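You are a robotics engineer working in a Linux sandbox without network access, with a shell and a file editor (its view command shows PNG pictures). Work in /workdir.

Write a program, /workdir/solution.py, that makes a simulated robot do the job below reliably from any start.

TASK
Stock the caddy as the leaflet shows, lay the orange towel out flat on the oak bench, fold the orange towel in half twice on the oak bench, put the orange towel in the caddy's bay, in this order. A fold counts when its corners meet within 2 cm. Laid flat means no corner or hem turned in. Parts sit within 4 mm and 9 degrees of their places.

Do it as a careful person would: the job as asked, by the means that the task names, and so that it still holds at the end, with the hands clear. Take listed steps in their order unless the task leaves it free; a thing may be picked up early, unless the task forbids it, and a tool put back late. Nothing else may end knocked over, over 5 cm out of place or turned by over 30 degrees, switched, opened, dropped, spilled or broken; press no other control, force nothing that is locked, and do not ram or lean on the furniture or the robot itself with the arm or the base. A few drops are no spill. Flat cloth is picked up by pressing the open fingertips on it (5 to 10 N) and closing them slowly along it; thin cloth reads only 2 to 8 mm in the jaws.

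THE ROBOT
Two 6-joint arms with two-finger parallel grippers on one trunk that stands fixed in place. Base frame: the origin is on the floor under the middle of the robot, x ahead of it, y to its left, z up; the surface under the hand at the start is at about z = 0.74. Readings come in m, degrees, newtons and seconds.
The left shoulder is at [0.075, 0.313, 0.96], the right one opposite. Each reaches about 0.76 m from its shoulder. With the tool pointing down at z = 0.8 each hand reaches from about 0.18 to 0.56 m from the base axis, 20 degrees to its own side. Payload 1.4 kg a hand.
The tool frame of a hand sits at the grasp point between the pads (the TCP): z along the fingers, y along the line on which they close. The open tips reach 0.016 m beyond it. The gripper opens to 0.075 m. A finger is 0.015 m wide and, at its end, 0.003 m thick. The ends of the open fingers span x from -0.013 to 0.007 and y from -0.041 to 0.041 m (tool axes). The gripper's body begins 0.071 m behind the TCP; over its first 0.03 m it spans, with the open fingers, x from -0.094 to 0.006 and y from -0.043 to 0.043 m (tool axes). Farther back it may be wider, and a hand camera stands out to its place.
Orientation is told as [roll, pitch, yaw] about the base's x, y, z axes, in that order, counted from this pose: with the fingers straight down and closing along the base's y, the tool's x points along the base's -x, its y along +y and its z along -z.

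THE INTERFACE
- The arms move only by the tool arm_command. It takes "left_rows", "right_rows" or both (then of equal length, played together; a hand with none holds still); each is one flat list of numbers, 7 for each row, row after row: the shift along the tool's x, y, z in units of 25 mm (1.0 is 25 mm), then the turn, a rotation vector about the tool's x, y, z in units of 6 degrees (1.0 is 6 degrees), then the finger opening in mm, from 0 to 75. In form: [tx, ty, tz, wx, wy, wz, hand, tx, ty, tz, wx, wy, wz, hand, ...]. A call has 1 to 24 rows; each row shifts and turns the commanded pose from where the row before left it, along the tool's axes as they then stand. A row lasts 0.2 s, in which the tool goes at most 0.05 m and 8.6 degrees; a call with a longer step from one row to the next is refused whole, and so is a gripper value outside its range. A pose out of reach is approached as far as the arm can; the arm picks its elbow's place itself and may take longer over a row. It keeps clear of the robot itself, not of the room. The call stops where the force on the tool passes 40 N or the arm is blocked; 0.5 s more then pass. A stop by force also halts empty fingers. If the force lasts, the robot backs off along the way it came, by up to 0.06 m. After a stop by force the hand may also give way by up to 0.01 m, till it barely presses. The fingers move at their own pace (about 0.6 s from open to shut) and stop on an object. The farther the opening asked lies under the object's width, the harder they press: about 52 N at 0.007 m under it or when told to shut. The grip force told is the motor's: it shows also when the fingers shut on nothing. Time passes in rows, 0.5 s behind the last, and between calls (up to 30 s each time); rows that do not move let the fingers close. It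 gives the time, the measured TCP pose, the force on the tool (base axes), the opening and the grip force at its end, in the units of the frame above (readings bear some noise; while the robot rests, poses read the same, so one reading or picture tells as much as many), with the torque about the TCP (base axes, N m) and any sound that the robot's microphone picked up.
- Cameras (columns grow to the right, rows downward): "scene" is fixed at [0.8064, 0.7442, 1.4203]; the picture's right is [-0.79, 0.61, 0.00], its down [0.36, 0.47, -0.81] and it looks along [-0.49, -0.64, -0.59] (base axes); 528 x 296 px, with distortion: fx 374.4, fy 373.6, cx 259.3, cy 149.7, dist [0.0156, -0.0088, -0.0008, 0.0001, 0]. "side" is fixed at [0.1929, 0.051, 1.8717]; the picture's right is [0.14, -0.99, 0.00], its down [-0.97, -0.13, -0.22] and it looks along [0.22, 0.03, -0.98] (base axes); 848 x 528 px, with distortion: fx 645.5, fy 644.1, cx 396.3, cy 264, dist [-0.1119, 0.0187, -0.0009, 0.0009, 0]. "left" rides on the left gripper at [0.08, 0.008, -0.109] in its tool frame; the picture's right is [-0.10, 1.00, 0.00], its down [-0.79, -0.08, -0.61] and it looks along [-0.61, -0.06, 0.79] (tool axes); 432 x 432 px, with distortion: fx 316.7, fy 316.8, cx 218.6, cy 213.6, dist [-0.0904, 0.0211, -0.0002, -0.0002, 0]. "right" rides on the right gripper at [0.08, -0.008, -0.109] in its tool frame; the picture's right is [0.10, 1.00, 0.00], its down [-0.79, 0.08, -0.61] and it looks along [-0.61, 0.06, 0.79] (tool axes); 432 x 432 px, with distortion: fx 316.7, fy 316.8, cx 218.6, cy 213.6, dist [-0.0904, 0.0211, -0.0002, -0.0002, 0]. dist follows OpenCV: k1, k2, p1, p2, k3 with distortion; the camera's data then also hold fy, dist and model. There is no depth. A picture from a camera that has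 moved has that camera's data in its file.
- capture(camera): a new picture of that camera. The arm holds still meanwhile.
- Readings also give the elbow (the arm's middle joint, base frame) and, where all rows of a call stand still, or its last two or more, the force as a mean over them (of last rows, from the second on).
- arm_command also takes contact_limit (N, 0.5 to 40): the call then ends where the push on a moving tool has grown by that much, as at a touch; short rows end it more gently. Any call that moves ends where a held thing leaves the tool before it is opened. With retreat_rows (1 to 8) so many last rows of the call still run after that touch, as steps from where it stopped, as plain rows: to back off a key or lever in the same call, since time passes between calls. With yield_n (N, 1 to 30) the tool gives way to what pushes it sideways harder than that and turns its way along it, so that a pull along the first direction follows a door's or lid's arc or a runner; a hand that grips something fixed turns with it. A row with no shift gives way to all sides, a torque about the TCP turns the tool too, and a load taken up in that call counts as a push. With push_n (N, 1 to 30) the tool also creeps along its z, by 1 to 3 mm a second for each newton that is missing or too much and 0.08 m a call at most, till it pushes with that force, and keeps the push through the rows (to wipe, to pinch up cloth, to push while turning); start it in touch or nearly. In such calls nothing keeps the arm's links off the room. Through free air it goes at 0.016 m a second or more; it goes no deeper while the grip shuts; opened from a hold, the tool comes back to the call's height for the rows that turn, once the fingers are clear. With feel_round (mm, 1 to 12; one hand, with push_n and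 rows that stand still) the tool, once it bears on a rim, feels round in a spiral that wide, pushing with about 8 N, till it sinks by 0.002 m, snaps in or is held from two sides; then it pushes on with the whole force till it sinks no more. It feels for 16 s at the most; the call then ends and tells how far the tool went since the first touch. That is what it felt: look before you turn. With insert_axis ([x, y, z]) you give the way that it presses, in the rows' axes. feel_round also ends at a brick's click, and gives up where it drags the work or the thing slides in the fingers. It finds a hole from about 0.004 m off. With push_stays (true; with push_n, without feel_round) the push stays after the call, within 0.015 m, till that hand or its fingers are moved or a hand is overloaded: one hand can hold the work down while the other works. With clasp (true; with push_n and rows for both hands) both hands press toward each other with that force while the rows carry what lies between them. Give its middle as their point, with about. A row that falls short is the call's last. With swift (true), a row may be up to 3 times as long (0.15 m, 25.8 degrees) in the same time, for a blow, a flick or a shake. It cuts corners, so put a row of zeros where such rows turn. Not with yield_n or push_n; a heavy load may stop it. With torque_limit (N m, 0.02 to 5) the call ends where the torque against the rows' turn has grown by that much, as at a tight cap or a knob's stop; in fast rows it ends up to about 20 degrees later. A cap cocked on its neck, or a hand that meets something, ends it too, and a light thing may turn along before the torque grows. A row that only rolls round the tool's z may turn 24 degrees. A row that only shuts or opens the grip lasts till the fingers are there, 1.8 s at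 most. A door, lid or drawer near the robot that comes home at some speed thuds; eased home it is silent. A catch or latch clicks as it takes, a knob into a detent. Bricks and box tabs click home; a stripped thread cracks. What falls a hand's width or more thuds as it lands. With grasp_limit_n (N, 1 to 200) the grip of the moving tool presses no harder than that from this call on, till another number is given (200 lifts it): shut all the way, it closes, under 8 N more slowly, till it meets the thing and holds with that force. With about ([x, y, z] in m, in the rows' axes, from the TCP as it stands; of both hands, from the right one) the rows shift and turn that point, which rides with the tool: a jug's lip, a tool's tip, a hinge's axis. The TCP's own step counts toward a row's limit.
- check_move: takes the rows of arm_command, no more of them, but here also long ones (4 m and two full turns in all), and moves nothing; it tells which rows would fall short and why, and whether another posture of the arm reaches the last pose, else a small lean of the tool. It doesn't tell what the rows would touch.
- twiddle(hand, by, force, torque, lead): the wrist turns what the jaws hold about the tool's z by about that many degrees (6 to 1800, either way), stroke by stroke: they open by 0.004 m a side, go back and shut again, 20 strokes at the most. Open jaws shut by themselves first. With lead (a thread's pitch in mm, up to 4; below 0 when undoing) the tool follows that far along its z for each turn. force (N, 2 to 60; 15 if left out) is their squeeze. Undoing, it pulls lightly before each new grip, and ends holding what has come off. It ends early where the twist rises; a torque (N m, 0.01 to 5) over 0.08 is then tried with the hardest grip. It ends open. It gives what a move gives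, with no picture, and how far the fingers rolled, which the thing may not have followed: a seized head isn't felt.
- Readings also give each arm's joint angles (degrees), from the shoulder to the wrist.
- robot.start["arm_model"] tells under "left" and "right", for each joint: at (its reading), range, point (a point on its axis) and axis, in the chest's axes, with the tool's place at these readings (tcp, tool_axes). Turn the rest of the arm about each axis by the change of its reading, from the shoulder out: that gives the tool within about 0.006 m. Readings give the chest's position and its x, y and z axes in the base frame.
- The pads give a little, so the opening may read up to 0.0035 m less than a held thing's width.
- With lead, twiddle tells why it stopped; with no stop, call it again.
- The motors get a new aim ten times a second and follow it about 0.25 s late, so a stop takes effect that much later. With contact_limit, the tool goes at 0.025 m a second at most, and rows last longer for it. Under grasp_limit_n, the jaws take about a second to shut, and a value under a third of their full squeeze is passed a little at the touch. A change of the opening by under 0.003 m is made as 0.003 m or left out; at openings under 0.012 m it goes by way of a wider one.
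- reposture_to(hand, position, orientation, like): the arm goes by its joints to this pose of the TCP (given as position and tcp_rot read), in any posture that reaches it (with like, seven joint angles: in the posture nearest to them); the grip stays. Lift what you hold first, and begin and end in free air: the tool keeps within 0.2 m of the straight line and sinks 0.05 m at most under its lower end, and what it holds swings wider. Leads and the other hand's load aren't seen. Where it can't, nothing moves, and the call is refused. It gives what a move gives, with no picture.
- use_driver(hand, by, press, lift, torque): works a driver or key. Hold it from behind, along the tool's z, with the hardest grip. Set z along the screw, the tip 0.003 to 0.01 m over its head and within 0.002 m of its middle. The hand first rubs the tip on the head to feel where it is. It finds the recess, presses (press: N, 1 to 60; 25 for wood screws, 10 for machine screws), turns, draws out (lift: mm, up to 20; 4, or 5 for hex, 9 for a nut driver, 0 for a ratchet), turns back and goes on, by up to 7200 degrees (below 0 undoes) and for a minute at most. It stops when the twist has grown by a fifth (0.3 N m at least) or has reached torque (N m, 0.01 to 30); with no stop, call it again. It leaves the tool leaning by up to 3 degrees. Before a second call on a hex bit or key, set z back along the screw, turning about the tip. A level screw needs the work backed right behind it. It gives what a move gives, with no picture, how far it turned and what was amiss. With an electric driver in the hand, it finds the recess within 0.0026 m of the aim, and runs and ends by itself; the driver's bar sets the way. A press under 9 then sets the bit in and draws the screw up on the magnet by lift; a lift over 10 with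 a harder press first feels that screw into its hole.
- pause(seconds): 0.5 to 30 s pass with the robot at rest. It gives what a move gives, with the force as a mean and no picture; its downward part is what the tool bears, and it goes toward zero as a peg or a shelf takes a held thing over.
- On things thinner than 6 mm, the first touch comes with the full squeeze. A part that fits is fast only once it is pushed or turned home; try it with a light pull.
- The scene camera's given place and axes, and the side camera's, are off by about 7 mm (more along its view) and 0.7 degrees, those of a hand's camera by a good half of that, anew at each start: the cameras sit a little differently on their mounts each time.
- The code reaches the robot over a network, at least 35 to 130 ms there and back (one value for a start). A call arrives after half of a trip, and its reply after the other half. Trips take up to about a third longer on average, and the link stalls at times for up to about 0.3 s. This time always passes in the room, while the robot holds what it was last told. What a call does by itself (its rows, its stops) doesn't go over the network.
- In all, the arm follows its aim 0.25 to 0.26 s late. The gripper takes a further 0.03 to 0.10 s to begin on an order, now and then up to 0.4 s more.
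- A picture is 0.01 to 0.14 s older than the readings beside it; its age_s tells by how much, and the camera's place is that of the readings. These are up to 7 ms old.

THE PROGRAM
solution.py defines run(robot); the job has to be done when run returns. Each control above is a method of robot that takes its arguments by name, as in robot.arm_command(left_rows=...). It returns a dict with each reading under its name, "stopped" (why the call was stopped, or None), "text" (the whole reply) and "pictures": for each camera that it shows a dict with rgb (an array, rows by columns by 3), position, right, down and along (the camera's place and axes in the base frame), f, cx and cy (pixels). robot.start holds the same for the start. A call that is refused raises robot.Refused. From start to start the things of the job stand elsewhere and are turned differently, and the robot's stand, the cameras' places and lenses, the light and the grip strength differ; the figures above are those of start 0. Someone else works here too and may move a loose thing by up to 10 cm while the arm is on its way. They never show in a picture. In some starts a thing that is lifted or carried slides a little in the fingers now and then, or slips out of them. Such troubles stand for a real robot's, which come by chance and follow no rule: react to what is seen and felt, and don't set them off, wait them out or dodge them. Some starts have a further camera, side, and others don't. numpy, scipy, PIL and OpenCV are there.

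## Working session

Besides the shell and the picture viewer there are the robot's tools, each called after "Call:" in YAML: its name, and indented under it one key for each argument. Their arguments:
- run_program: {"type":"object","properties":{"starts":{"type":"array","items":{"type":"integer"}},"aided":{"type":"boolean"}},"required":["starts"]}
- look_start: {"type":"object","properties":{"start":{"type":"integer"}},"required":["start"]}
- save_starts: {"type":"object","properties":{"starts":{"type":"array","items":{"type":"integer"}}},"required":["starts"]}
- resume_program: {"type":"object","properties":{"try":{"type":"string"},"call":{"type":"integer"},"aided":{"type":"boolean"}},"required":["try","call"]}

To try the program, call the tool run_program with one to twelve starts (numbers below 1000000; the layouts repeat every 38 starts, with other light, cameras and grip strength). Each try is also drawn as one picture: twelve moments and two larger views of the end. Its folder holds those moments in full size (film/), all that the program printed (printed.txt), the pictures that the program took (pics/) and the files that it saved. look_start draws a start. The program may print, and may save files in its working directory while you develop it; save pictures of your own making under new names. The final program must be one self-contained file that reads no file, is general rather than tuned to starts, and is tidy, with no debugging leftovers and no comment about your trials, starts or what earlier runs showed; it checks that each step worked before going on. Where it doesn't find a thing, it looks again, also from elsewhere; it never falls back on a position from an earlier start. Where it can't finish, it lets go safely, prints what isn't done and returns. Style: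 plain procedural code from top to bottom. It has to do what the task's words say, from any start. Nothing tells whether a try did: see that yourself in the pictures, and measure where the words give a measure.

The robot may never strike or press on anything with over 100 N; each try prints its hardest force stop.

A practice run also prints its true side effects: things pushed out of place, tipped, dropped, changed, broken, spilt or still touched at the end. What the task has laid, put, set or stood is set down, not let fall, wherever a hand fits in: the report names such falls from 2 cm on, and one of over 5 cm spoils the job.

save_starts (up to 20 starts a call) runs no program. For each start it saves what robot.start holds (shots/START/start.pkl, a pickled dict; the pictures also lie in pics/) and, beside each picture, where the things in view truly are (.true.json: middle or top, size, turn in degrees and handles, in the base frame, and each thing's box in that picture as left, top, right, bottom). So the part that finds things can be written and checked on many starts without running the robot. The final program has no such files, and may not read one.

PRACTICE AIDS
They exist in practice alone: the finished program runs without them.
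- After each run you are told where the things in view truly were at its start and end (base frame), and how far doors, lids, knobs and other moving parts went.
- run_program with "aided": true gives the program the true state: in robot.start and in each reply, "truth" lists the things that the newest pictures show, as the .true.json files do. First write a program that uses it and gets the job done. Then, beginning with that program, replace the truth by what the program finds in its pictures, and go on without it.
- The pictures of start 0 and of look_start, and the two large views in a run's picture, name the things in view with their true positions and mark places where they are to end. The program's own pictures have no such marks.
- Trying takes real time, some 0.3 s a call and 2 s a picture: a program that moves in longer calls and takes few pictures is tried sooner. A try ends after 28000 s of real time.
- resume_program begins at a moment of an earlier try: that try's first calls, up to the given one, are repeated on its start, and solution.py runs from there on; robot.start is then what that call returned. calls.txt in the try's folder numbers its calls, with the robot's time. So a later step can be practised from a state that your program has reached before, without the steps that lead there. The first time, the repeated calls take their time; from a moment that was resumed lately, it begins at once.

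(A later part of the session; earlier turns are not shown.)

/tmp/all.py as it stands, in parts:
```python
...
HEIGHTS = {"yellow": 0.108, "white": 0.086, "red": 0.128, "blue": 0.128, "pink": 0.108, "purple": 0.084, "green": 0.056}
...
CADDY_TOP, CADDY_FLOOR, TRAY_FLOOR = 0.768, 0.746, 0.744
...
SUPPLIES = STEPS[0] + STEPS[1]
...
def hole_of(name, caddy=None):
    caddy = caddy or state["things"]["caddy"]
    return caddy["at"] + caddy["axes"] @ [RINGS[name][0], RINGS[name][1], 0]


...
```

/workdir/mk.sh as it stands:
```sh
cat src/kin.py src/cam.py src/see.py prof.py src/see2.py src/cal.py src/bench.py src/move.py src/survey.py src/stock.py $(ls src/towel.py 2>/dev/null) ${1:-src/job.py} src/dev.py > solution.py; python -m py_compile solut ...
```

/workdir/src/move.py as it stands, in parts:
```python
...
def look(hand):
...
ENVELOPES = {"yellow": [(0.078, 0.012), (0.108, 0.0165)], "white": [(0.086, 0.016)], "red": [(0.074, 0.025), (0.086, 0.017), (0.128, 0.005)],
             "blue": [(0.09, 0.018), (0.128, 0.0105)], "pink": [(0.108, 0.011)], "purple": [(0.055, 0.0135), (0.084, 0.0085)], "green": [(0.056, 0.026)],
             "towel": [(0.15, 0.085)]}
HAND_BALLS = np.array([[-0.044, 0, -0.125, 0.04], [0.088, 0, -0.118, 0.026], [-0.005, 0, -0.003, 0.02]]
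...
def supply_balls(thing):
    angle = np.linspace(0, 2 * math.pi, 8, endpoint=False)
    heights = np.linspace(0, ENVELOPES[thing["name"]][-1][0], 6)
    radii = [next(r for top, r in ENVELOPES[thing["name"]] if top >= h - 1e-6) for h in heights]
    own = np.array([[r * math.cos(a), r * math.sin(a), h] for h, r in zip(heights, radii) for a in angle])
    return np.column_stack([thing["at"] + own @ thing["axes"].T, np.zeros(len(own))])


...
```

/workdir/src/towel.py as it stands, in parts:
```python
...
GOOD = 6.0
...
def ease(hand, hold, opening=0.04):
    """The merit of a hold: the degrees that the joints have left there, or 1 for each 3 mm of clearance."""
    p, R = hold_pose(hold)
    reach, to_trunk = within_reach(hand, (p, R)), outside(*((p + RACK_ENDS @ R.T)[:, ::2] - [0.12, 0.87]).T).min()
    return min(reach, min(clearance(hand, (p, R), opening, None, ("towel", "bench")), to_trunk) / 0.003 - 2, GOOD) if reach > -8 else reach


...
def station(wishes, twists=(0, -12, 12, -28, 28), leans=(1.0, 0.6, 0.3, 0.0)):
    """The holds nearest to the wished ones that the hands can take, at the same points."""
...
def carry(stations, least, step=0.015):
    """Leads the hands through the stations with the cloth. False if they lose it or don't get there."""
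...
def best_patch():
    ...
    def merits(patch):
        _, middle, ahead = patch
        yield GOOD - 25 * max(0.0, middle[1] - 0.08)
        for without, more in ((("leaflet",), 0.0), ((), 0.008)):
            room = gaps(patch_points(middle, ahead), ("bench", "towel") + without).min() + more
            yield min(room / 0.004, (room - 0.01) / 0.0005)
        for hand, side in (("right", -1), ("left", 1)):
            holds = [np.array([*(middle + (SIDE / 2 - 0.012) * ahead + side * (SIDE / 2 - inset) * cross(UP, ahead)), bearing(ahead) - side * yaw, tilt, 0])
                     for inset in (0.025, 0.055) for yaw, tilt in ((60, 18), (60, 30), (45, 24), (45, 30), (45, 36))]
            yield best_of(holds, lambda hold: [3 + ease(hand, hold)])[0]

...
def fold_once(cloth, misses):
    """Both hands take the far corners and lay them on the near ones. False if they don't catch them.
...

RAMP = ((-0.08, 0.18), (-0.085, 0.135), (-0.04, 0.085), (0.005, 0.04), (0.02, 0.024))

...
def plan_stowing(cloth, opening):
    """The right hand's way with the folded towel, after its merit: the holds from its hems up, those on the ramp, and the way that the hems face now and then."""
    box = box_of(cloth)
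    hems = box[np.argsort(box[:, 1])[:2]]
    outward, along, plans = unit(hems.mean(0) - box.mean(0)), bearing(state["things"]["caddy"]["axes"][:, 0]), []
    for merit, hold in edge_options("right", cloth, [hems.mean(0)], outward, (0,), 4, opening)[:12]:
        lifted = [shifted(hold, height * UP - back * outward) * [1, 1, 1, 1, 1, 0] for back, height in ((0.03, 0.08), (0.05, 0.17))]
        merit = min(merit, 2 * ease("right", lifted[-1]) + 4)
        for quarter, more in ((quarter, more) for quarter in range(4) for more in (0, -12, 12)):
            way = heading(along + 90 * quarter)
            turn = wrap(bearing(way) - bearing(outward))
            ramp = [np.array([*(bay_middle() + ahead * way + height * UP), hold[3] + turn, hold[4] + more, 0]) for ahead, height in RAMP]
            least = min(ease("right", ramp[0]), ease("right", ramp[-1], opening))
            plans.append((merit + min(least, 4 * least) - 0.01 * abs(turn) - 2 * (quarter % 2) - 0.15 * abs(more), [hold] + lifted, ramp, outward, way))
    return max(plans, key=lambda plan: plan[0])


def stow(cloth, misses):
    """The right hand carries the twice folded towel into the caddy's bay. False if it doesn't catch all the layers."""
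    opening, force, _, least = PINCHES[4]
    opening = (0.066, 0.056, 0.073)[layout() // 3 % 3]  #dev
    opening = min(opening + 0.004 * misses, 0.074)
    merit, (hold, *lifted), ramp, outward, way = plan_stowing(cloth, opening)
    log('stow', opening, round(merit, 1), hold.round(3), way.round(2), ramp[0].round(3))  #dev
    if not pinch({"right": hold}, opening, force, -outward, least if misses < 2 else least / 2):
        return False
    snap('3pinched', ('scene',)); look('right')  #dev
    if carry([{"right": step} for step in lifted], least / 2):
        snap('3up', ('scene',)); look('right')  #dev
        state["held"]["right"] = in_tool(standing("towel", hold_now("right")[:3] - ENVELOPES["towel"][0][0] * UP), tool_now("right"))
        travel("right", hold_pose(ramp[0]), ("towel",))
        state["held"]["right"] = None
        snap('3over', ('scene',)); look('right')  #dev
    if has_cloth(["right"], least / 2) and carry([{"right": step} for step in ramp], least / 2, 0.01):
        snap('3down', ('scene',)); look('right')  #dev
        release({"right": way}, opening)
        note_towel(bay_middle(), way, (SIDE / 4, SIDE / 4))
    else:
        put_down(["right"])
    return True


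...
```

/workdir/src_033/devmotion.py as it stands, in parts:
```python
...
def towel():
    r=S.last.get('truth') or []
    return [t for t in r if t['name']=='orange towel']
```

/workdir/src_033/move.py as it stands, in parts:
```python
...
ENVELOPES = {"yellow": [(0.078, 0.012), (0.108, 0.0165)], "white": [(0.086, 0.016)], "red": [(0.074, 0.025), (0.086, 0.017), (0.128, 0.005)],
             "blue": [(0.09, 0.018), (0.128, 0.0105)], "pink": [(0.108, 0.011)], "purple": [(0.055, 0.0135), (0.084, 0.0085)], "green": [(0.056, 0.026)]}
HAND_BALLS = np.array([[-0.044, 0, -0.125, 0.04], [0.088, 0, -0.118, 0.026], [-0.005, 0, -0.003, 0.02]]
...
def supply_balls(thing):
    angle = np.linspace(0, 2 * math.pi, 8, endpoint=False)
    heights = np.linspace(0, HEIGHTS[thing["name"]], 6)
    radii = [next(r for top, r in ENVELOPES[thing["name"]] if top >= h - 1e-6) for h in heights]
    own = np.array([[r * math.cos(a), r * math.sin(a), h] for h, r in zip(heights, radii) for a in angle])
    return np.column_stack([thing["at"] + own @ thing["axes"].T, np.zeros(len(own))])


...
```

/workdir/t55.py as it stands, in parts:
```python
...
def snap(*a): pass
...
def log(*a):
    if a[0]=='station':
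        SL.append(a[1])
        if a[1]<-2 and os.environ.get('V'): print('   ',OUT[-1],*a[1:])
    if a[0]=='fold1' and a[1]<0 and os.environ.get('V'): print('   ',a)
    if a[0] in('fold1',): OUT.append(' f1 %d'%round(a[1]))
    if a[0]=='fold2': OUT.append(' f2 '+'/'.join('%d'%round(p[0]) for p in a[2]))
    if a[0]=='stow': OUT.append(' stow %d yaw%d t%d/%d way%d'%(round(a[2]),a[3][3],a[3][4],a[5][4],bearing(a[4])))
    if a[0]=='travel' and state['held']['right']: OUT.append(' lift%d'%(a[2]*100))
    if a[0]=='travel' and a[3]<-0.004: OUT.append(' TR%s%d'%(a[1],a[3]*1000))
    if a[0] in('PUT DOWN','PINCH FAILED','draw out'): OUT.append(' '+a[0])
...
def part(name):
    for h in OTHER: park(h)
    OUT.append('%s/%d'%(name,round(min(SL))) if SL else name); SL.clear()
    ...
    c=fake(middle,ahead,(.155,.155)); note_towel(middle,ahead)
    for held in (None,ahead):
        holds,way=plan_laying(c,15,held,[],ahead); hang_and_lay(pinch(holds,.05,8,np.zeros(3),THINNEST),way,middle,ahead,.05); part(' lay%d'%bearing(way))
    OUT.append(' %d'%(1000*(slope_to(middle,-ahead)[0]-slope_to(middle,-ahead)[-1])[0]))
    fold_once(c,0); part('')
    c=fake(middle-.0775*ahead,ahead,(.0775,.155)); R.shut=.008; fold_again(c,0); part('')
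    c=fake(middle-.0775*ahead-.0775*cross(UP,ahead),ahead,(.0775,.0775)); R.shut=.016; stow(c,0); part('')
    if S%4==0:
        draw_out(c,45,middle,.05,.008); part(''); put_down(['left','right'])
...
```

```bash
cd /workdir; export OMP_NUM_THREADS=1; python - <<'E'
s=open('src/move.py').read()
s=s.replace('''"green": [(0.056, 0.026)],
             "towel": [(0.15, 0.085)]}''','''"green": [(0.056, 0.026)]}''')
s=s.replace('heights = np.linspace(0, ENVELOPES[thing["name"]][-1][0], 6)','heights = np.linspace(0, HEIGHTS[thing["name"]], 6)')
open('src/move.py','w').write(s)
s=open('src/towel.py').read()
def between(a,b): return s[s.index(a):s.index(b)]
s=s.replace('RAMP = ((-0.08, 0.18), (-0.085, 0.135),','HANGING = 0.16\nRAMP = ((0.0, 0.19), (-0.08, 0.17), (-0.085, 0.135),')
s=s.replace('''def stow(cloth, misses):''','''def over_supplies(start, end):
    """The stations on which the hanging towel passes over the supplies that stand between these two holds."""
    line = np.linspace(start[:2], end[:2], 20)
    tops = [CADDY_FLOOR + HEIGHTS[name] for name in SUPPLIES if np.linalg.norm(line - hole_of(name)[:2], axis=1).min() < 0.125]
    return [station({"right": np.array([*point, max(tops) + HANGING, start[3], start[4], 0])}, (0, -15, 15, -30, 30, -50, 50)) for point in line[[0, 10, 19]]] if tops else []


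def stow(cloth, misses):''')
s=s.replace(between('''    if carry([{"right": step} for step in lifted], least / 2):''','''        snap('3down\''''),'''    done = carry([{"right": step} for step in lifted], least / 2)
    snap('3up', ('scene',)); look('right')  #dev
    done = done and carry(over_supplies(lifted[-1], ramp[0]) + [{"right": ramp[0]}], least / 2, 0.02)
    snap('3over', ('scene',)); look('right')  #dev
    if done and carry([{"right": step} for step in ramp[1:]], least / 2, 0.01):
''')
s=s.replace('least = min(ease("right", ramp[0]), ease("right", ramp[-1], opening))','least = min(ease("right", ramp[0]), ease("right", ramp[1]), ease("right", ramp[-1], opening))')
open('src/towel.py','w').write(s)
s=open('t55.py').read()
s=s.replace("    for held in (None,ahead):","    for held in (None,ahead)*(not os.environ.get('Q')):").replace("    fold_once(c,0); part('')","    if not os.environ.get('Q'): fold_once(c,0); part('')").replace("if S%4==0:","if S%4==0 and not os.environ.get('Q'):")
s=s.replace("    if a[0]=='station':\n","    if a[0]=='station':\n        if 'stow' in OUT[-1] and a[2]['r'][2]>.95: OUT.append(' stow:%d,%d,%d'%(a[2]['r'][2]*1000,*a[2]['r'][3:5]))\n")
open('t55.py','w').write(s)
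E
(Q=1 timeout 570 python t55.py $(seq 0 2 37) 2>&1 > /tmp/o1 ) & (Q=1 timeout 570 python t55.py $(seq 1 2 37) 2>&1 >/tmp/o2); wait; cat /tmp/o1 /tmp/o2 | sort -n | sed 's/ stow:/ /g' | cut -c1-2,26-
```

```text
 0) 323 f2 4/4/3 stow 4 yaw6 t6/6 way-9 1034,6,25 1034,6,16 1034,6,16/5 11s
 1) 282 f2 4/5/5 stow 10 yaw0 t12/12 way-92/6 4s
 2) 312 f2 4/5/6 stow 12 yaw0 t12/12 way-79/6 4s
 3) 276 f2 4/2/4 stow 7 yaw0 t12/12 way-170/6 5s
 4) 323 f2 6/-93/6 stow 10 yaw-6 t24/24 way-26 1034,-6,52 1034,-6,25 1034,-6,25/5 13s
 5) 321 f2 6/-93/5 stow 10 yaw0 t12/12 way-68 1034,0,34 1034,0,25 1034,0,25/5 8s
 6) 270 f2 6/-93/5 stow 12 yaw0 t12/12 way-114 1014,0,34 1014,0,16 1014,0,25/5 10s
 7) 325 f2 4/4/0 stow 5 yaw0 t12/12 way-116 1014,0,16 1014,0,16 1014,0,25/6 4s
 8) 325 f2 3/3/6 stow 12 yaw0 t12/12 way-95/6 3s
 9) 324 f2 3/5/6 stow 9 yaw0 t30/30 way-91 1034,0,34 1034,0,34 1034,0,43/6 5s
10) 324 f2 4/5/6 stow 10 yaw0 t12/12 way-88 1034,0,25 1034,0,25 1034,0,34/5 5s
11) 294 f2 4/-11/4 stow 8 yaw0 t-6/-6 way175 1034,0,34 1034,0,16 1034,0,16/4 7s
12) 324 f2 4/5/6 stow 7 yaw0 t12/12 way-90/6 2s
13) 274 f2 2/-5/4 stow 0 yaw0 t12/24 way-105 1014,0,25 1014,0,16 1014,0,34/5 5s
14) 324 f2 5/2/4 stow 10 yaw0 t36/36 way-19 1034,0,34 1034,0,34 1034,0,34/6 4s
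15) 324 f2 4/5/6 stow 10 yaw0 t0/0 way-106/6 5s
16) 325 f2 4/4/6 stow 12 yaw0 t12/12 way-103/6 2s
17) 317 f2 5/0/5 stow 11 yaw0 t0/0 way5 1034,0,34 1034,0,16 1034,0,25/5 5s
18) 324 f2 4/5/6 stow 9 yaw0 t18/18 way-76 1034,0,25 1034,0,25 1034,0,34/5 2s
19) 324 f2 3/3/0 stow 10 yaw0 t18/18 way-105 1014,0,16 1014,0,16 1014,0,34/5 4s
20) 323 f2 5/-93/5 stow 9 yaw-6 t12/12 way-13 1034,-6,43 1034,-6,25 1034,-6,25/5 8s
21) 325 f2 4/5/6 stow 12 yaw0 t12/12 way-81/6 5s
22) 325 f2 5/-93/5 stow 11 yaw0 t12/12 way-1 1034,0,34 1034,0,25 1034,0,16/5 9s
23) 324 f2 4/5/6 stow 8 yaw0 t30/30 way-102 1034,0,34 1034,0,34 1034,0,34/4 6s
24) 323 f2 4/-1/3 stow 7 yaw6 t0/0 way-1 1034,6,25 1034,6,16 1034,6,16/5 8s
25) 325 f2 4/4/0 stow 8 yaw0 t6/6 way175 1034,0,25 1034,0,16 1034,0,16/5 5s
26) 308 f2 -1/3/6 stow 12 yaw0 t12/12 way-88/6 2s
27) 324 f2 3/4/5 stow 2 yaw0 t12/12 way-90 1014,0,16 1014,0,16 1014,0,25/6 5s
28) 324 f2 4/5/6 stow 10 yaw0 t36/36 way-167/6 2s
29) 324 f2 1/2/4 stow 4 yaw0 t0/12 way-92 1014,0,16 1014,0,16 1014,0,25/5 4s
30) 294 f2 -1/2/5 stow -5 yaw0 t-12/-12 way-19 1034,0,16 1034,0,16 1034,0,25/-17 3s
31) 325 f2 4/3/3 stow 11 yaw0 t6/6 way-9 1034,0,25 1034,0,16 1034,0,25/5 4s
32) 324 f2 4/4/4 stow 8 yaw0 t6/6 way-103/6 2s
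33) 324 f2 4/4/4 stow 10 yaw0 t12/12 way-99 1034,0,25 1034,0,16 1034,0,25/6 6s
34) 324 f2 5/-93/5 stow 11 yaw0 t12/12 way-12 1034,0,43 1034,0,25 1034,0,25/5 6s
35) 317 f2 5/-93/6 stow -1 yaw-12 t42/42 way-4 1034,2,61 1034,-12,43 1034,-12,43/4 10s
36) 324 f2 1/-97/-8 stow 12 yaw0 t12/12 way-87/6 3s
37) 324 f2 4/5/6 stow 9 yaw0 t30/30 way-73 1034,0,34 1034,0,34 1034,0,43/0 4s
```

```bash
cd /workdir; export OMP_NUM_THREADS=1; python - <<'E'
s=open('src/towel.py').read()
s=s.replace('yield GOOD - 25 * max(0.0, middle[1] - 0.08)','yield GOOD - 25 * max(0.0, middle[1] - 0.08) - 40 * max(0.0, -0.03 - middle[1])')
open('src/towel.py','w').write(s)
E
sh mk.sh; python -m pyflakes solution.py 2>/dev/null | head; Q=1 python t55.py 30 36
```

```text
30 f0.17 (0.404 -0.00   0) 294 f2 4/5/6 stow 2 yaw0 t24/36 way-109 stow:1034,0,25 stow:1034,0,25 stow:1034,0,25/1 5s
36 f0.22 (0.425 -0.00   0) 324 f2 4/5/6 stow 12 yaw0 t12/12 way-87/6 3s
```

Call:
run_program:
  starts: [76,77,78,79,89,90,82,83,84,85,96,98]
  aided: true

```text
start 76: the program ran to its end; ended at 1774 s after 1165 calls; force stops 0; side effects: none; picture: runs/034_start76/film.png
truly, at the start (base frame, m): grey cleaning caddy middle [0.407, -0.29, 0.754], turned -10.0 degrees; blue screen spray middle [0.515, 0.417, 0.808], turned -93.0 degrees; red air blower middle [0.44, 0.419, 0.808], turned -93.0 degrees; white swab tube middle [0.446, 0.347, 0.787], turned -93.0 degrees; yellow key brush middle [0.605, 0.29, 0.794], turned 172.0 degrees; green gel tub middle [0.345, 0.425, 0.772], turned -93.0 degrees; purple lube bottle middle [0.318, 0.354, 0.786], turned -93.0 degrees; pink keycap puller middle [0.381, 0.351, 0.798], turned -93.0 degrees; orange towel middle [0.464, 0.112, 0.758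], its own corners [[0.428, 0.151, 0.743], [0.353, 0.051, 0.75], [0.599, 0.05, 0.743], [0.55, 0.24, 0.744]], 38% lying open; oak bench top [0.607, 0.03, 0.74], turned -90.0 degrees; caddy's bay top [0.396, -0.347, 0.746], turned -10.0 degrees; beige supplies tray middle [0.418, 0.387, 0.746], turned -93.0 degrees
truly, at the end (base frame, m): grey cleaning caddy middle [0.407, -0.291, 0.754], turned -10.0 degrees; blue screen spray middle [0.345, -0.146, 0.81], turned 138.0 degrees; red air blower middle [0.407, -0.157, 0.81], turned -143.0 degrees; white swab tube middle [0.468, -0.167, 0.789], turned 146.0 degrees; yellow key brush middle [0.522, -0.176, 0.8], turned 87.0 degrees; green gel tub middle [0.357, -0.206, 0.774], turned 70.0 degrees; purple lube bottle middle [0.432, -0.218, 0.788], turned -149.0 degrees; pink keycap puller middle [0.489, -0.229, 0.8], turned 169.0 degrees; orange towel middle [0.432, 0.087, 0.743], its own corners [[0.586, 0.243, 0.743], [0.578, -0.074, 0.748], [0.272, -0.065, 0.743], [0.28, 0.247, 0.747]], 98% lying open; oak bench top [0.607, 0.03, 0.74], turned -90.0 degrees; caddy's bay top [0.397, -0.349, 0.746], turned -10.0 degrees; beige supplies tray middle [0.418, 0.387, 0.746], turned -93.0 degrees; light tiles lead middle [0.442, -0.637, 1.012]; light tiles plug middle [0.5, -0.623, 1.0], turned -180.0 degrees
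CRASH

start 77: the program ran to its end; ended at 1778 s after 1086 calls; force stops 0; side effects: none; picture: runs/034_start77/film.png
truly, at the start (base frame, m): grey cleaning caddy middle [0.46, -0.345, 0.754], turned -93.0 degrees; blue screen spray middle [0.426, 0.383, 0.808], turned -83.0 degrees; red air blower middle [0.351, 0.372, 0.808], turned -83.0 degrees; white swab tube middle [0.37, 0.302, 0.787], turned -83.0 degrees; yellow key brush middle [0.633, 0.315, 0.794], turned 119.0 degrees; green gel tub middle [0.257, 0.36, 0.772], turned -83.0 degrees; purple lube bottle middle [0.243, 0.286, 0.786], turned -83.0 degrees; pink keycap puller middle [0.305, 0.294, 0.798], turned -83.0 degrees; orange towel middle [0.35, 0.088, 0.758], its own corners [[0.304, 0.114, 0.743], [0.292, -0.018, 0.748], [0.483, 0.074, 0.743], [0.372, 0.226, 0.744]], 38% lying open; oak bench top [0.557, 0.03, 0.74], turned -90.0 degrees; caddy's bay top [0.401, -0.342, 0.746], turned -93.0 degrees; beige supplies tray middle [0.336, 0.336, 0.746], turned -83.0 degrees; caddy leaflet middle [0.679, 0.039, 0.873], turned -85.0 degrees
truly, at the end (base frame, m): grey cleaning caddy middle [0.46, -0.344, 0.754], turned -93.0 degrees; blue screen spray middle [0.598, -0.263, 0.81], turned -170.0 degrees; red air blower middle [0.594, -0.326, 0.81], turned 57.0 degrees; white swab tube middle [0.591, -0.389, 0.789], turned 65.0 degrees; yellow key brush middle [0.589, -0.444, 0.8], turned 35.0 degrees; green gel tub middle [0.54, -0.283, 0.774], turned 106.0 degrees; purple lube bottle middle [0.536, -0.358, 0.788], turned -168.0 degrees; pink keycap puller middle [0.534, -0.416, 0.8], turned 155.0 degrees; orange towel middle [0.388, -0.01, 0.744], its own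 corners [[0.539, -0.161, 0.743], [0.545, 0.151, 0.746], [0.266, 0.146, 0.743], [0.257, -0.155, 0.743]], 95% lying open; oak bench top [0.557, 0.03, 0.74], turned -90.0 degrees; caddy's bay top [0.401, -0.341, 0.746], turned -93.0 degrees; beige supplies tray middle [0.336, 0.336, 0.746], turned -83.0 degrees; light tiles lead middle [0.392, -0.637, 1.012]; light tiles plug middle [0.45, -0.623, 1.0], turned -180.0 degrees
CRASH

start 78: the program ran to its end; ended at 1766 s after 1196 calls; force stops 0; side effects: none; picture: runs/034_start78/film.png
truly, at the start (base frame, m): grey cleaning caddy middle [0.507, -0.415, 0.754], turned -79.0 degrees; blue screen spray middle [0.488, 0.375, 0.808], turned -86.0 degrees; red air blower middle [0.413, 0.368, 0.808], turned -86.0 degrees; white swab tube middle [0.428, 0.297, 0.787], turned -86.0 degrees; yellow key brush middle [0.512, 0.277, 0.798], turned 142.0 degrees; green gel tub middle [0.318, 0.361, 0.772], turned -86.0 degrees; purple lube bottle middle [0.301, 0.287, 0.786], turned -86.0 degrees; pink keycap puller middle [0.363, 0.292, 0.798], turned -86.0 degrees; orange towel middle [0.391, 0.036, 0.758], its own corners [[0.355, 0.076, 0.743], [0.303, -0.049, 0.748], [0.511, -0.017, 0.743], [0.448, 0.17, 0.744]], 39% lying open; oak bench top [0.607, -0.02, 0.74], turned -90.0 degrees; caddy's bay top [0.45, -0.426, 0.746], turned -79.0 degrees; beige supplies tray middle [0.396, 0.332, 0.746], turned -86.0 degrees; caddy leaflet middle [0.71, -0.037, 0.873], turned -92.0 degrees
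truly, at the end (base frame, m): grey cleaning caddy middle [0.507, -0.415, 0.754], turned -79.0 degrees; blue screen spray middle [0.62, -0.306, 0.81], turned 119.0 degrees; red air blower middle [0.634, -0.367, 0.81], turned 139.0 degrees; white swab tube middle [0.645, -0.428, 0.789], turned 99.0 degrees; yellow key brush middle [0.655, -0.482, 0.8], turned 10.0 degrees; green gel tub middle [0.572, -0.338, 0.774], turned -143.0 degrees; purple lube bottle middle [0.585, -0.41, 0.788], turned 147.0 degrees; pink keycap puller middle [0.596, -0.469, 0.8], turned 169.0 degrees; orange towel middle [0.327, -0.008, 0.749], its own corners [[0.331, -0.068, 0.743], [0.529, -0.055, 0.746], [0.353, 0.178, 0.744], [0.282, 0.043, 0.742]], 66% lying open; oak bench top [0.607, -0.02, 0.74], turned -90.0 degrees; caddy's bay top [0.45, -0.426, 0.746], turned -79.0 degrees; beige supplies tray middle [0.396, 0.332, 0.746], turned -86.0 degrees; light tiles lead middle [0.442, -0.687, 1.012]; light tiles plug middle [0.5, -0.673, 1.0], turned -180.0 degrees
CRASH

start 79: the program ran to its end; ended at 1774 s after 1208 calls; force stops 0; side effects: none; picture: runs/034_start79/film.png
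truly, at the start (base frame, m): grey cleaning caddy middle [0.332, -0.326, 0.754], turned -171.0 degrees; blue screen spray middle [0.415, 0.324, 0.808], turned -86.0 degrees; red air blower middle [0.34, 0.317, 0.808], turned -86.0 degrees; white swab tube middle [0.355, 0.246, 0.787], turned -86.0 degrees; yellow key brush middle [0.51, 0.3, 0.794], turned 16.0 degrees; green gel tub middle [0.245, 0.309, 0.772], turned -86.0 degrees; purple lube bottle middle [0.228, 0.236, 0.786], turned -86.0 degrees; pink keycap puller middle [0.29, 0.241, 0.798], turned -86.0 degrees; orange towel middle [0.414, 0.062, 0.758], its own corners [[0.378, 0.101, 0.743], [0.303, 0.001, 0.75], [0.549, 0.0, 0.743], [0.5, 0.19, 0.744]], 38% lying open; oak bench top [0.557, -0.02, 0.74], turned -90.0 degrees; caddy's bay top [0.323, -0.268, 0.746], turned -171.0 degrees; beige supplies tray middle [0.323, 0.281, 0.746], turned -86.0 degrees; caddy leaflet middle [0.704, -0.046, 0.873], turned -83.0 degrees
truly, at the end (base frame, m): grey cleaning caddy middle [0.332, -0.326, 0.754], turned -171.0 degrees; blue screen spray middle [0.442, -0.442, 0.81], turned 144.0 degrees; red air blower middle [0.38, -0.452, 0.81], turned 125.0 degrees; white swab tube middle [0.319, -0.462, 0.789], turned 162.0 degrees; yellow key brush middle [0.264, -0.472, 0.8], turned -145.0 degrees; green gel tub middle [0.409, -0.39, 0.774], turned -88.0 degrees; purple lube bottle middle [0.336, -0.402, 0.788], turned -161.0 degrees; pink keycap puller middle [0.278, -0.411, 0.8], turned -146.0 degrees; orange towel middle [0.495, 0.055, 0.747], its own corners [[0.418, -0.103, 0.746], [0.417, 0.202, 0.754], [0.449, 0.22, 0.743], [0.451, -0.081, 0.743]], 50% lying open; oak bench top [0.557, -0.02,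 0.74], turned -90.0 degrees; caddy's bay top [0.323, -0.269, 0.746], turned -171.0 degrees; beige supplies tray middle [0.324, 0.324, 0.746], turned -86.0 degrees; light tiles lead middle [0.392, -0.687, 1.012]; light tiles plug middle [0.45, -0.673, 1.0], turned -180.0 degrees
CRASH

start 89: the program ran to its end; ended at 1751 s after 1089 calls; force stops 0; side effects: none; picture: runs/034_start89/film.png
truly, at the start (base frame, m): grey cleaning caddy middle [0.524, -0.368, 0.754], turned 75.0 degrees; blue screen spray middle [0.416, 0.432, 0.808], turned -85.0 degrees; red air blower middle [0.342, 0.424, 0.808], turned -85.0 degrees; white swab tube middle [0.358, 0.353, 0.787], turned -85.0 degrees; yellow key brush middle [0.537, 0.329, 0.794], turned 179.0 degrees; green gel tub middle [0.247, 0.415, 0.772], turned -85.0 degrees; purple lube bottle middle [0.231, 0.341, 0.786], turned -85.0 degrees; pink keycap puller middle [0.294, 0.347, 0.798], turned -85.0 degrees; orange towel middle [0.349, 0.116, 0.758], its own corners [[0.309, 0.154, 0.743], [0.274, 0.02, 0.748], [0.475, 0.081, 0.743], [0.393, 0.263, 0.744]], 39% lying open; oak bench top [0.557, 0.03, 0.74], turned -90.0 degrees; caddy's bay top [0.58, -0.384, 0.746], turned 75.0 degrees; beige supplies tray middle [0.325, 0.388, 0.746], turned -85.0 degrees; caddy leaflet middle [0.711, 0.065, 0.873], turned -105.0 degrees
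truly, at the end (base frame, m): grey cleaning caddy middle [0.524, -0.368, 0.754], turned 75.0 degrees; blue screen spray middle [0.373, -0.42, 0.81], turned 89.0 degrees; red air blower middle [0.391, -0.358, 0.81], turned 143.0 degrees; white swab tube middle [0.407, -0.297, 0.789], turned 122.0 degrees; yellow key brush middle [0.42, -0.245, 0.8], turned 84.0 degrees; green gel tub middle [0.435, -0.411, 0.774], turned 112.0 degrees; purple lube bottle middle [0.454, -0.339, 0.788], turned 51.0 degrees; pink keycap puller middle [0.469, -0.284, 0.8], turned 168.0 degrees; orange towel middle [0.405, 0.032, 0.743], its own corners [[0.567, 0.171, 0.743], [0.545, -0.128, 0.743], [0.246, -0.116, 0.745], [0.274, 0.178, 0.743]], 98% lying open; oak bench top [0.557, 0.03, 0.74], turned -90.0 degrees; caddy's bay top [0.58, -0.384, 0.746], turned 75.0 degrees; beige supplies tray middle [0.325, 0.388, 0.746], turned -85.0 degrees; light tiles lead middle [0.392, -0.637, 1.012]; light tiles plug middle [0.45, -0.623, 1.0], turned -180.0 degrees
CRASH

start 90: the program ran to its end; ended at 1437 s after 960 calls; force stops 0; side effects: none; picture: runs/034_start90/film.png
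truly, at the start (base frame, m): grey cleaning caddy middle [0.444, -0.334, 0.754], turned -20.0 degrees; blue screen spray middle [0.51, 0.384, 0.808], turned -94.0 degrees; red air blower middle [0.435, 0.388, 0.808], turned -94.0 degrees; white swab tube middle [0.44, 0.315, 0.787], turned -94.0 degrees; yellow key brush middle [0.632, 0.297, 0.794], turned 87.0 degrees; green gel tub middle [0.341, 0.394, 0.772], turned -94.0 degrees; purple lube bottle middle [0.313, 0.324, 0.786], turned -94.0 degrees; pink keycap puller middle [0.375, 0.32, 0.798], turned -94.0 degrees; orange towel middle [0.405, 0.091, 0.758], its own corners [[0.374, 0.134, 0.743], [0.31, 0.012, 0.748], [0.522, 0.036, 0.743], [0.462, 0.229, 0.743]], 39% lying open; oak bench top [0.607, 0.03, 0.74], turned -90.0 degrees; caddy's bay top [0.424, -0.389, 0.746], turned -20.0 degrees; beige supplies tray middle [0.413, 0.355, 0.746], turned -94.0 degrees
truly, at the end (base frame, m): grey cleaning caddy middle [0.444, -0.334, 0.754], turned -20.0 degrees; blue screen spray middle [0.407, -0.181, 0.81], turned 130.0 degrees; red air blower middle [0.467, -0.202, 0.81], turned 152.0 degrees; white swab tube middle [0.525, -0.222, 0.789], turned 143.0 degrees; yellow key brush middle [0.576, -0.241, 0.8], turned -21.0 degrees; green gel tub middle [0.409, -0.239, 0.774], turned 51.0 degrees; purple lube bottle middle [0.48, -0.266, 0.788], turned 180.0 degrees; pink keycap puller middle [0.535, -0.285, 0.8], turned -150.0 degrees; orange towel middle [0.407, -0.391, 0.759], its own corners [[0.452, -0.478, 0.749], [0.467, -0.472, 0.749], [0.444, -0.484, 0.758], [0.437, -0.49, 0.767]], 27% lying open; oak bench top [0.607, 0.03, 0.74], turned -90.0 degrees; caddy's bay top [0.424, -0.389, 0.746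], turned -20.0 degrees; light tiles plug middle [0.5, -0.623, 1.0], turned -180.0 degrees; light tiles lead middle [0.442, -0.637, 1.012]; beige supplies tray middle [0.413, 0.355, 0.746], turned -94.0 degrees
done

start 82: the program ran to its end; ended at 1828 s after 1210 calls; force stops 0; side effects: none; picture: runs/034_start82/film.png
truly, at the start (base frame, m): grey cleaning caddy middle [0.451, -0.374, 0.754], turned 66.0 degrees; blue screen spray middle [0.461, 0.409, 0.808], turned -93.0 degrees; red air blower middle [0.386, 0.411, 0.808], turned -93.0 degrees; white swab tube middle [0.392, 0.339, 0.787], turned -93.0 degrees; yellow key brush middle [0.494, 0.276, 0.794], turned 173.0 degrees; green gel tub middle [0.291, 0.416, 0.772], turned -93.0 degrees; purple lube bottle middle [0.264, 0.346, 0.786], turned -93.0 degrees; pink keycap puller middle [0.327, 0.342, 0.798], turned -93.0 degrees; orange towel middle [0.414, 0.112, 0.758], its own corners [[0.378, 0.151, 0.743], [0.303, 0.051, 0.75], [0.549, 0.05, 0.743], [0.5, 0.24, 0.744]], 38% lying open; oak bench top [0.557, 0.03, 0.74], turned -90.0 degrees; caddy's bay top [0.505, -0.398, 0.746], turned 66.0 degrees; beige supplies tray middle [0.364, 0.378, 0.746], turned -93.0 degrees; caddy leaflet middle [0.66, 0.036, 0.873], turned -93.0 degrees
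truly, at the end (base frame, m): grey cleaning caddy middle [0.451, -0.374, 0.754], turned 66.0 degrees; blue screen spray middle [0.294, -0.403, 0.81], turned 86.0 degrees; red air blower middle [0.322, -0.346, 0.81], turned 171.0 degrees; white swab tube middle [0.344, -0.288, 0.789], turned 107.0 degrees; yellow key brush middle [0.369, -0.238, 0.8], turned 30.0 degrees; green gel tub middle [0.357, -0.404, 0.774], turned 124.0 degrees; purple lube bottle middle [0.386, -0.336, 0.788], turned 93.0 degrees; pink keycap puller middle [0.41, -0.282, 0.8], turned 166.0 degrees; orange towel middle [0.383, 0.136, 0.743], its own corners [[0.226, -0.012, 0.745], [0.235, 0.305, 0.743], [0.535, 0.28, 0.743], [0.539, -0.028, 0.743]], 98% lying open; oak bench top [0.557, 0.03, 0.74], turned -90.0 degrees; caddy's bay top [0.505, -0.398, 0.746], turned 66.0 degrees; beige supplies tray middle [0.366, 0.445, 0.746], turned -93.0 degrees; light tiles lead middle [0.392, -0.637, 1.012]; light tiles plug middle [0.45, -0.623, 1.0], turned -180.0 degrees
CRASH

start 83: the program ran to its end; ended at 1794 s after 1212 calls; force stops 0; side effects: none; picture: runs/034_start83/film.png
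truly, at the start (base frame, m): grey cleaning caddy middle [0.446, -0.377, 0.754], turned 63.0 degrees; blue screen spray middle [0.479, 0.391, 0.808], turned -87.0 degrees; red air blower middle [0.404, 0.384, 0.808], turned -87.0 degrees; white swab tube middle [0.418, 0.313, 0.787], turned -87.0 degrees; yellow key brush middle [0.624, 0.342, 0.794], turned -171.0 degrees; green gel tub middle [0.31, 0.379, 0.772], turned -87.0 degrees; purple lube bottle middle [0.291, 0.306, 0.786], turned -87.0 degrees; pink keycap puller middle [0.354, 0.309, 0.798], turned -87.0 degrees; orange towel middle [0.422, 0.105, 0.758], its own corners [[0.39, 0.152, 0.743], [0.33, 0.024, 0.748], [0.541, 0.048, 0.743], [0.48, 0.243, 0.743]], 40% lying open; oak bench top [0.607, 0.03, 0.74], turned -90.0 degrees; caddy's bay top [0.498, -0.404, 0.746], turned 63.0 degrees; beige supplies tray middle [0.386, 0.349, 0.746], turned -87.0 degrees; caddy leaflet middle [0.738, 0.072, 0.873], turned -93.0 degrees
truly, at the end (base frame, m): grey cleaning caddy middle [0.446, -0.377, 0.754], turned 63.0 degrees; blue screen spray middle [0.29, -0.395, 0.81], turned 77.0 degrees; red air blower middle [0.319, -0.339, 0.81], turned 122.0 degrees; white swab tube middle [0.346, -0.283, 0.789], turned 115.0 degrees; yellow key brush middle [0.371, -0.235, 0.8], turned 102.0 degrees; green gel tub middle [0.351, -0.4, 0.774], turned 139.0 degrees; purple lube bottle middle [0.384, -0.334, 0.788], turned 135.0 degrees; pink keycap puller middle [0.409, -0.281, 0.8], turned 174.0 degrees; orange towel middle [0.411, -0.009, 0.743], its own corners [[0.257, 0.148, 0.748], [0.566, 0.149, 0.743], [0.561, -0.169, 0.743], [0.254, -0.164, 0.753]], 99% lying open; oak bench top [0.607, 0.03, 0.74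], turned -90.0 degrees; caddy's bay top [0.498, -0.404, 0.746], turned 63.0 degrees; beige supplies tray middle [0.386, 0.349, 0.746], turned -87.0 degrees; light tiles lead middle [0.442, -0.637, 1.012]; light tiles plug middle [0.5, -0.623, 1.0], turned -180.0 degrees
CRASH

start 84: the program ran to its end; ended at 1181 s after 778 calls; force stops 0; side effects: none; picture: runs/034_start84/film.png
truly, at the start (base frame, m): grey cleaning caddy middle [0.414, -0.446, 0.754], turned -95.0 degrees; blue screen spray middle [0.488, 0.322, 0.808], turned -93.0 degrees; red air blower middle [0.413, 0.324, 0.808], turned -93.0 degrees; white swab tube middle [0.419, 0.252, 0.787], turned -93.0 degrees; yellow key brush middle [0.492, 0.251, 0.798], turned -108.0 degrees; green gel tub middle [0.318, 0.329, 0.772], turned -93.0 degrees; purple lube bottle middle [0.291, 0.258, 0.786], turned -93.0 degrees; pink keycap puller middle [0.354, 0.255, 0.798], turned -93.0 degrees; orange towel middle [0.341, 0.014, 0.757], its own corners [[0.293, 0.04, 0.743], [0.279, -0.092, 0.753], [0.469, -0.011, 0.743], [0.359, 0.17, 0.744]], 41% lying open; oak bench top [0.557, -0.07, 0.74], turned -90.0 degrees; caddy's bay top [0.356, -0.441, 0.746], turned -95.0 degrees; beige supplies tray middle [0.391, 0.291, 0.746], turned -93.0 degrees; caddy leaflet middle [0.741, -0.097, 0.873], turned -102.0 degrees
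truly, at the end (base frame, m): grey cleaning caddy middle [0.414, -0.446, 0.754], turned -95.0 degrees; blue screen spray middle [0.555, -0.37, 0.81], turned -122.0 degrees; red air blower middle [0.548, -0.435, 0.81], turned -152.0 degrees; white swab tube middle [0.543, -0.496, 0.789], turned 65.0 degrees; yellow key brush middle [0.538, -0.551, 0.8], turned 104.0 degrees; green gel tub middle [0.497, -0.389, 0.774], turned -164.0 degrees; purple lube bottle middle [0.49, -0.464, 0.788], turned -111.0 degrees; pink keycap puller middle [0.485, -0.522, 0.8], turned 165.0 degrees; orange towel middle [0.348, -0.441, 0.759], its own corners [[0.265, -0.506, 0.759], [0.266, -0.502, 0.767], [0.27, -0.504, 0.749], [0.277, -0.519, 0.756]], 27% lying open; oak bench top [0.557, -0.07, 0.74], turned -90.0 degrees; caddy's bay top [0.356, -0.441, 0.746], turned -95.0 degrees; beige supplies tray middle [0.391, 0.291, 0.746], turned -93.0 degrees; light tiles plug middle [0.45, -0.723, 1.0], turned -180.0 degrees; light tiles lead middle [0.392, -0.737, 1.012]
done

start 85: the program ran to its end; ended at 1826 s after 1176 calls; force stops 0; side effects: none; picture: runs/034_start85/film.png
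truly, at the start (base frame, m): grey cleaning caddy middle [0.554, -0.425, 0.754], turned -1.0 degrees; blue screen spray middle [0.599, 0.278, 0.808], turned -89.0 degrees; red air blower middle [0.524, 0.275, 0.808], turned -89.0 degrees; white swab tube middle [0.535, 0.203, 0.787], turned -89.0 degrees; yellow key brush middle [0.699, 0.154, 0.794], turned 41.0 degrees; green gel tub middle [0.429, 0.272, 0.772], turned -89.0 degrees; purple lube bottle middle [0.407, 0.2, 0.786], turned -89.0 degrees; pink keycap puller middle [0.47, 0.201, 0.798], turned -89.0 degrees; orange towel middle [0.514, -0.069, 0.757], its own corners [[0.481, -0.027, 0.743], [0.419, -0.149, 0.748], [0.634, -0.136, 0.743], [0.588, 0.075, 0.744]], 41% lying open; oak bench top [0.707, -0.12, 0.74], turned -90.0 degrees; caddy's bay top [0.553, -0.483, 0.746], turned -1.0 degrees; beige supplies tray middle [0.505, 0.24, 0.746], turned -89.0 degrees
truly, at the end (base frame, m): grey cleaning caddy middle [0.554, -0.425, 0.754], turned -1.0 degrees; blue screen spray middle [0.469, -0.29, 0.81], turned -178.0 degrees; red air blower middle [0.532, -0.293, 0.81], turned -150.0 degrees; white swab tube middle [0.594, -0.294, 0.789], turned -170.0 degrees; yellow key brush middle [0.649, -0.294, 0.8], turned -54.0 degrees; green gel tub middle [0.491, -0.346, 0.774], turned 102.0 degrees; purple lube bottle middle [0.565, -0.348, 0.788], turned 84.0 degrees; pink keycap puller middle [0.624, -0.35, 0.8], turned -144.0 degrees; orange towel middle [0.405, -0.022, 0.748], its own corners [[0.324, 0.131, 0.743], [0.332, 0.121, 0.769], [0.34, -0.174, 0.758], [0.332, -0.184, 0.745]], 51% lying open; oak bench top [0.707, -0.12, 0.74], turned -90.0 degrees; caddy's bay top [0.553, -0.483,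 0.746], turned -1.0 degrees; beige supplies tray middle [0.486, 0.225, 0.746], turned -28.0 degrees
CRASH

start 96: the program ran to its end; ended at 1290 s after 797 calls; force stops 0; side effects: none; picture: runs/034_start96/film.png
truly, at the start (base frame, m): grey cleaning caddy middle [0.478, -0.295, 0.754], turned -14.0 degrees; blue screen spray middle [0.562, 0.318, 0.808], turned -83.0 degrees; red air blower middle [0.488, 0.307, 0.808], turned -83.0 degrees; white swab tube middle [0.507, 0.237, 0.787], turned -83.0 degrees; yellow key brush middle [0.652, 0.234, 0.794], turned 168.0 degrees; green gel tub middle [0.394, 0.295, 0.772], turned -83.0 degrees; purple lube bottle middle [0.38, 0.221, 0.786], turned -83.0 degrees; pink keycap puller middle [0.443, 0.229, 0.798], turned -83.0 degrees; orange towel middle [0.514, 0.043, 0.758], its own corners [[0.482, 0.086, 0.743], [0.418, -0.035, 0.748], [0.629, -0.015, 0.743], [0.583, 0.18, 0.744]], 40% lying open; oak bench top [0.707, -0.07, 0.74], turned -90.0 degrees; caddy's bay top [0.464, -0.351, 0.746], turned -14.0 degrees; beige supplies tray middle [0.473, 0.271, 0.746], turned -83.0 degrees
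truly, at the end (base frame, m): grey cleaning caddy middle [0.478, -0.295, 0.754], turned -14.0 degrees; blue screen spray middle [0.425, -0.145, 0.81], turned 175.0 degrees; red air blower middle [0.487, -0.16, 0.81], turned -144.0 degrees; white swab tube middle [0.547, -0.174, 0.789], turned 175.0 degrees; yellow key brush middle [0.599, -0.189, 0.8], turned 62.0 degrees; green gel tub middle [0.433, -0.206, 0.774], turned 93.0 degrees; purple lube bottle middle [0.507, -0.224, 0.788], turned -109.0 degrees; pink keycap puller middle [0.564, -0.236, 0.8], turned 141.0 degrees; orange towel middle [0.455, -0.358, 0.758], its own corners [[0.377, -0.41, 0.771], [0.37, -0.415, 0.75], [0.38, -0.426, 0.754], [0.373, -0.43, 0.761]], 27% lying open; oak bench top [0.707, -0.07, 0.74], turned -90.0 degrees; caddy's bay top [0.464, -0.351, 0.746], turned -14.0 degrees; beige supplies tray middle [0.47, 0.271, 0.746], turned -82.0 degrees; light tiles lead middle [0.542, -0.737, 1.012]
done

start 98: the program ran to its end; ended at 1191 s after 794 calls; force stops 0; side effects: none; picture: runs/034_start98/film.png
truly, at the start (base frame, m): grey cleaning caddy middle [0.439, -0.261, 0.754], turned -1.0 degrees; blue screen spray middle [0.54, 0.373, 0.808], turned -96.0 degrees; red air blower middle [0.466, 0.378, 0.808], turned -96.0 degrees; white swab tube middle [0.468, 0.306, 0.787], turned -96.0 degrees; yellow key brush middle [0.602, 0.348, 0.794], turned 121.0 degrees; green gel tub middle [0.371, 0.388, 0.772], turned -96.0 degrees; purple lube bottle middle [0.341, 0.319, 0.786], turned -96.0 degrees; pink keycap puller middle [0.403, 0.312, 0.798], turned -96.0 degrees; orange towel middle [0.514, 0.112, 0.758], its own corners [[0.478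, 0.151, 0.743], [0.403, 0.051, 0.75], [0.649, 0.05, 0.743], [0.6, 0.24, 0.744]], 38% lying open; oak bench top [0.658, 0.03, 0.74], turned -90.0 degrees; caddy's bay top [0.438, -0.32, 0.746], turned -1.0 degrees; beige supplies tray middle [0.442, 0.346, 0.746], turned -96.0 degrees
truly, at the end (base frame, m): grey cleaning caddy middle [0.439, -0.261, 0.754], turned -1.0 degrees; blue screen spray middle [0.354, -0.127, 0.81], turned 159.0 degrees; red air blower middle [0.417, -0.129, 0.81], turned -178.0 degrees; white swab tube middle [0.479, -0.13, 0.789], turned 158.0 degrees; yellow key brush middle [0.534, -0.13, 0.8], turned 84.0 degrees; green gel tub middle [0.376, -0.183, 0.774], turned 65.0 degrees; purple lube bottle middle [0.451, -0.185, 0.788], turned -136.0 degrees; pink keycap puller middle [0.509, -0.186, 0.8], turned -166.0 degrees; orange towel middle [0.425, -0.322, 0.762], its own corners [[0.488, -0.401, 0.776], [0.422, -0.339, 0.748], [0.487, -0.366, 0.749], [0.497, -0.397, 0.762]], 26% lying open; oak bench top [0.658, 0.03, 0.74], turned -90.0 degrees; caddy's bay top [0.438, -0.32, 0.746], turned -1.0 degrees; beige supplies tray middle [0.438, 0.349, 0.746], turned -96.0 degrees; light tiles lead middle [0.492, -0.637, 1.012]; light tiles plug middle [0.55, -0.623, 1.0], turned -180.0 degrees
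done
```

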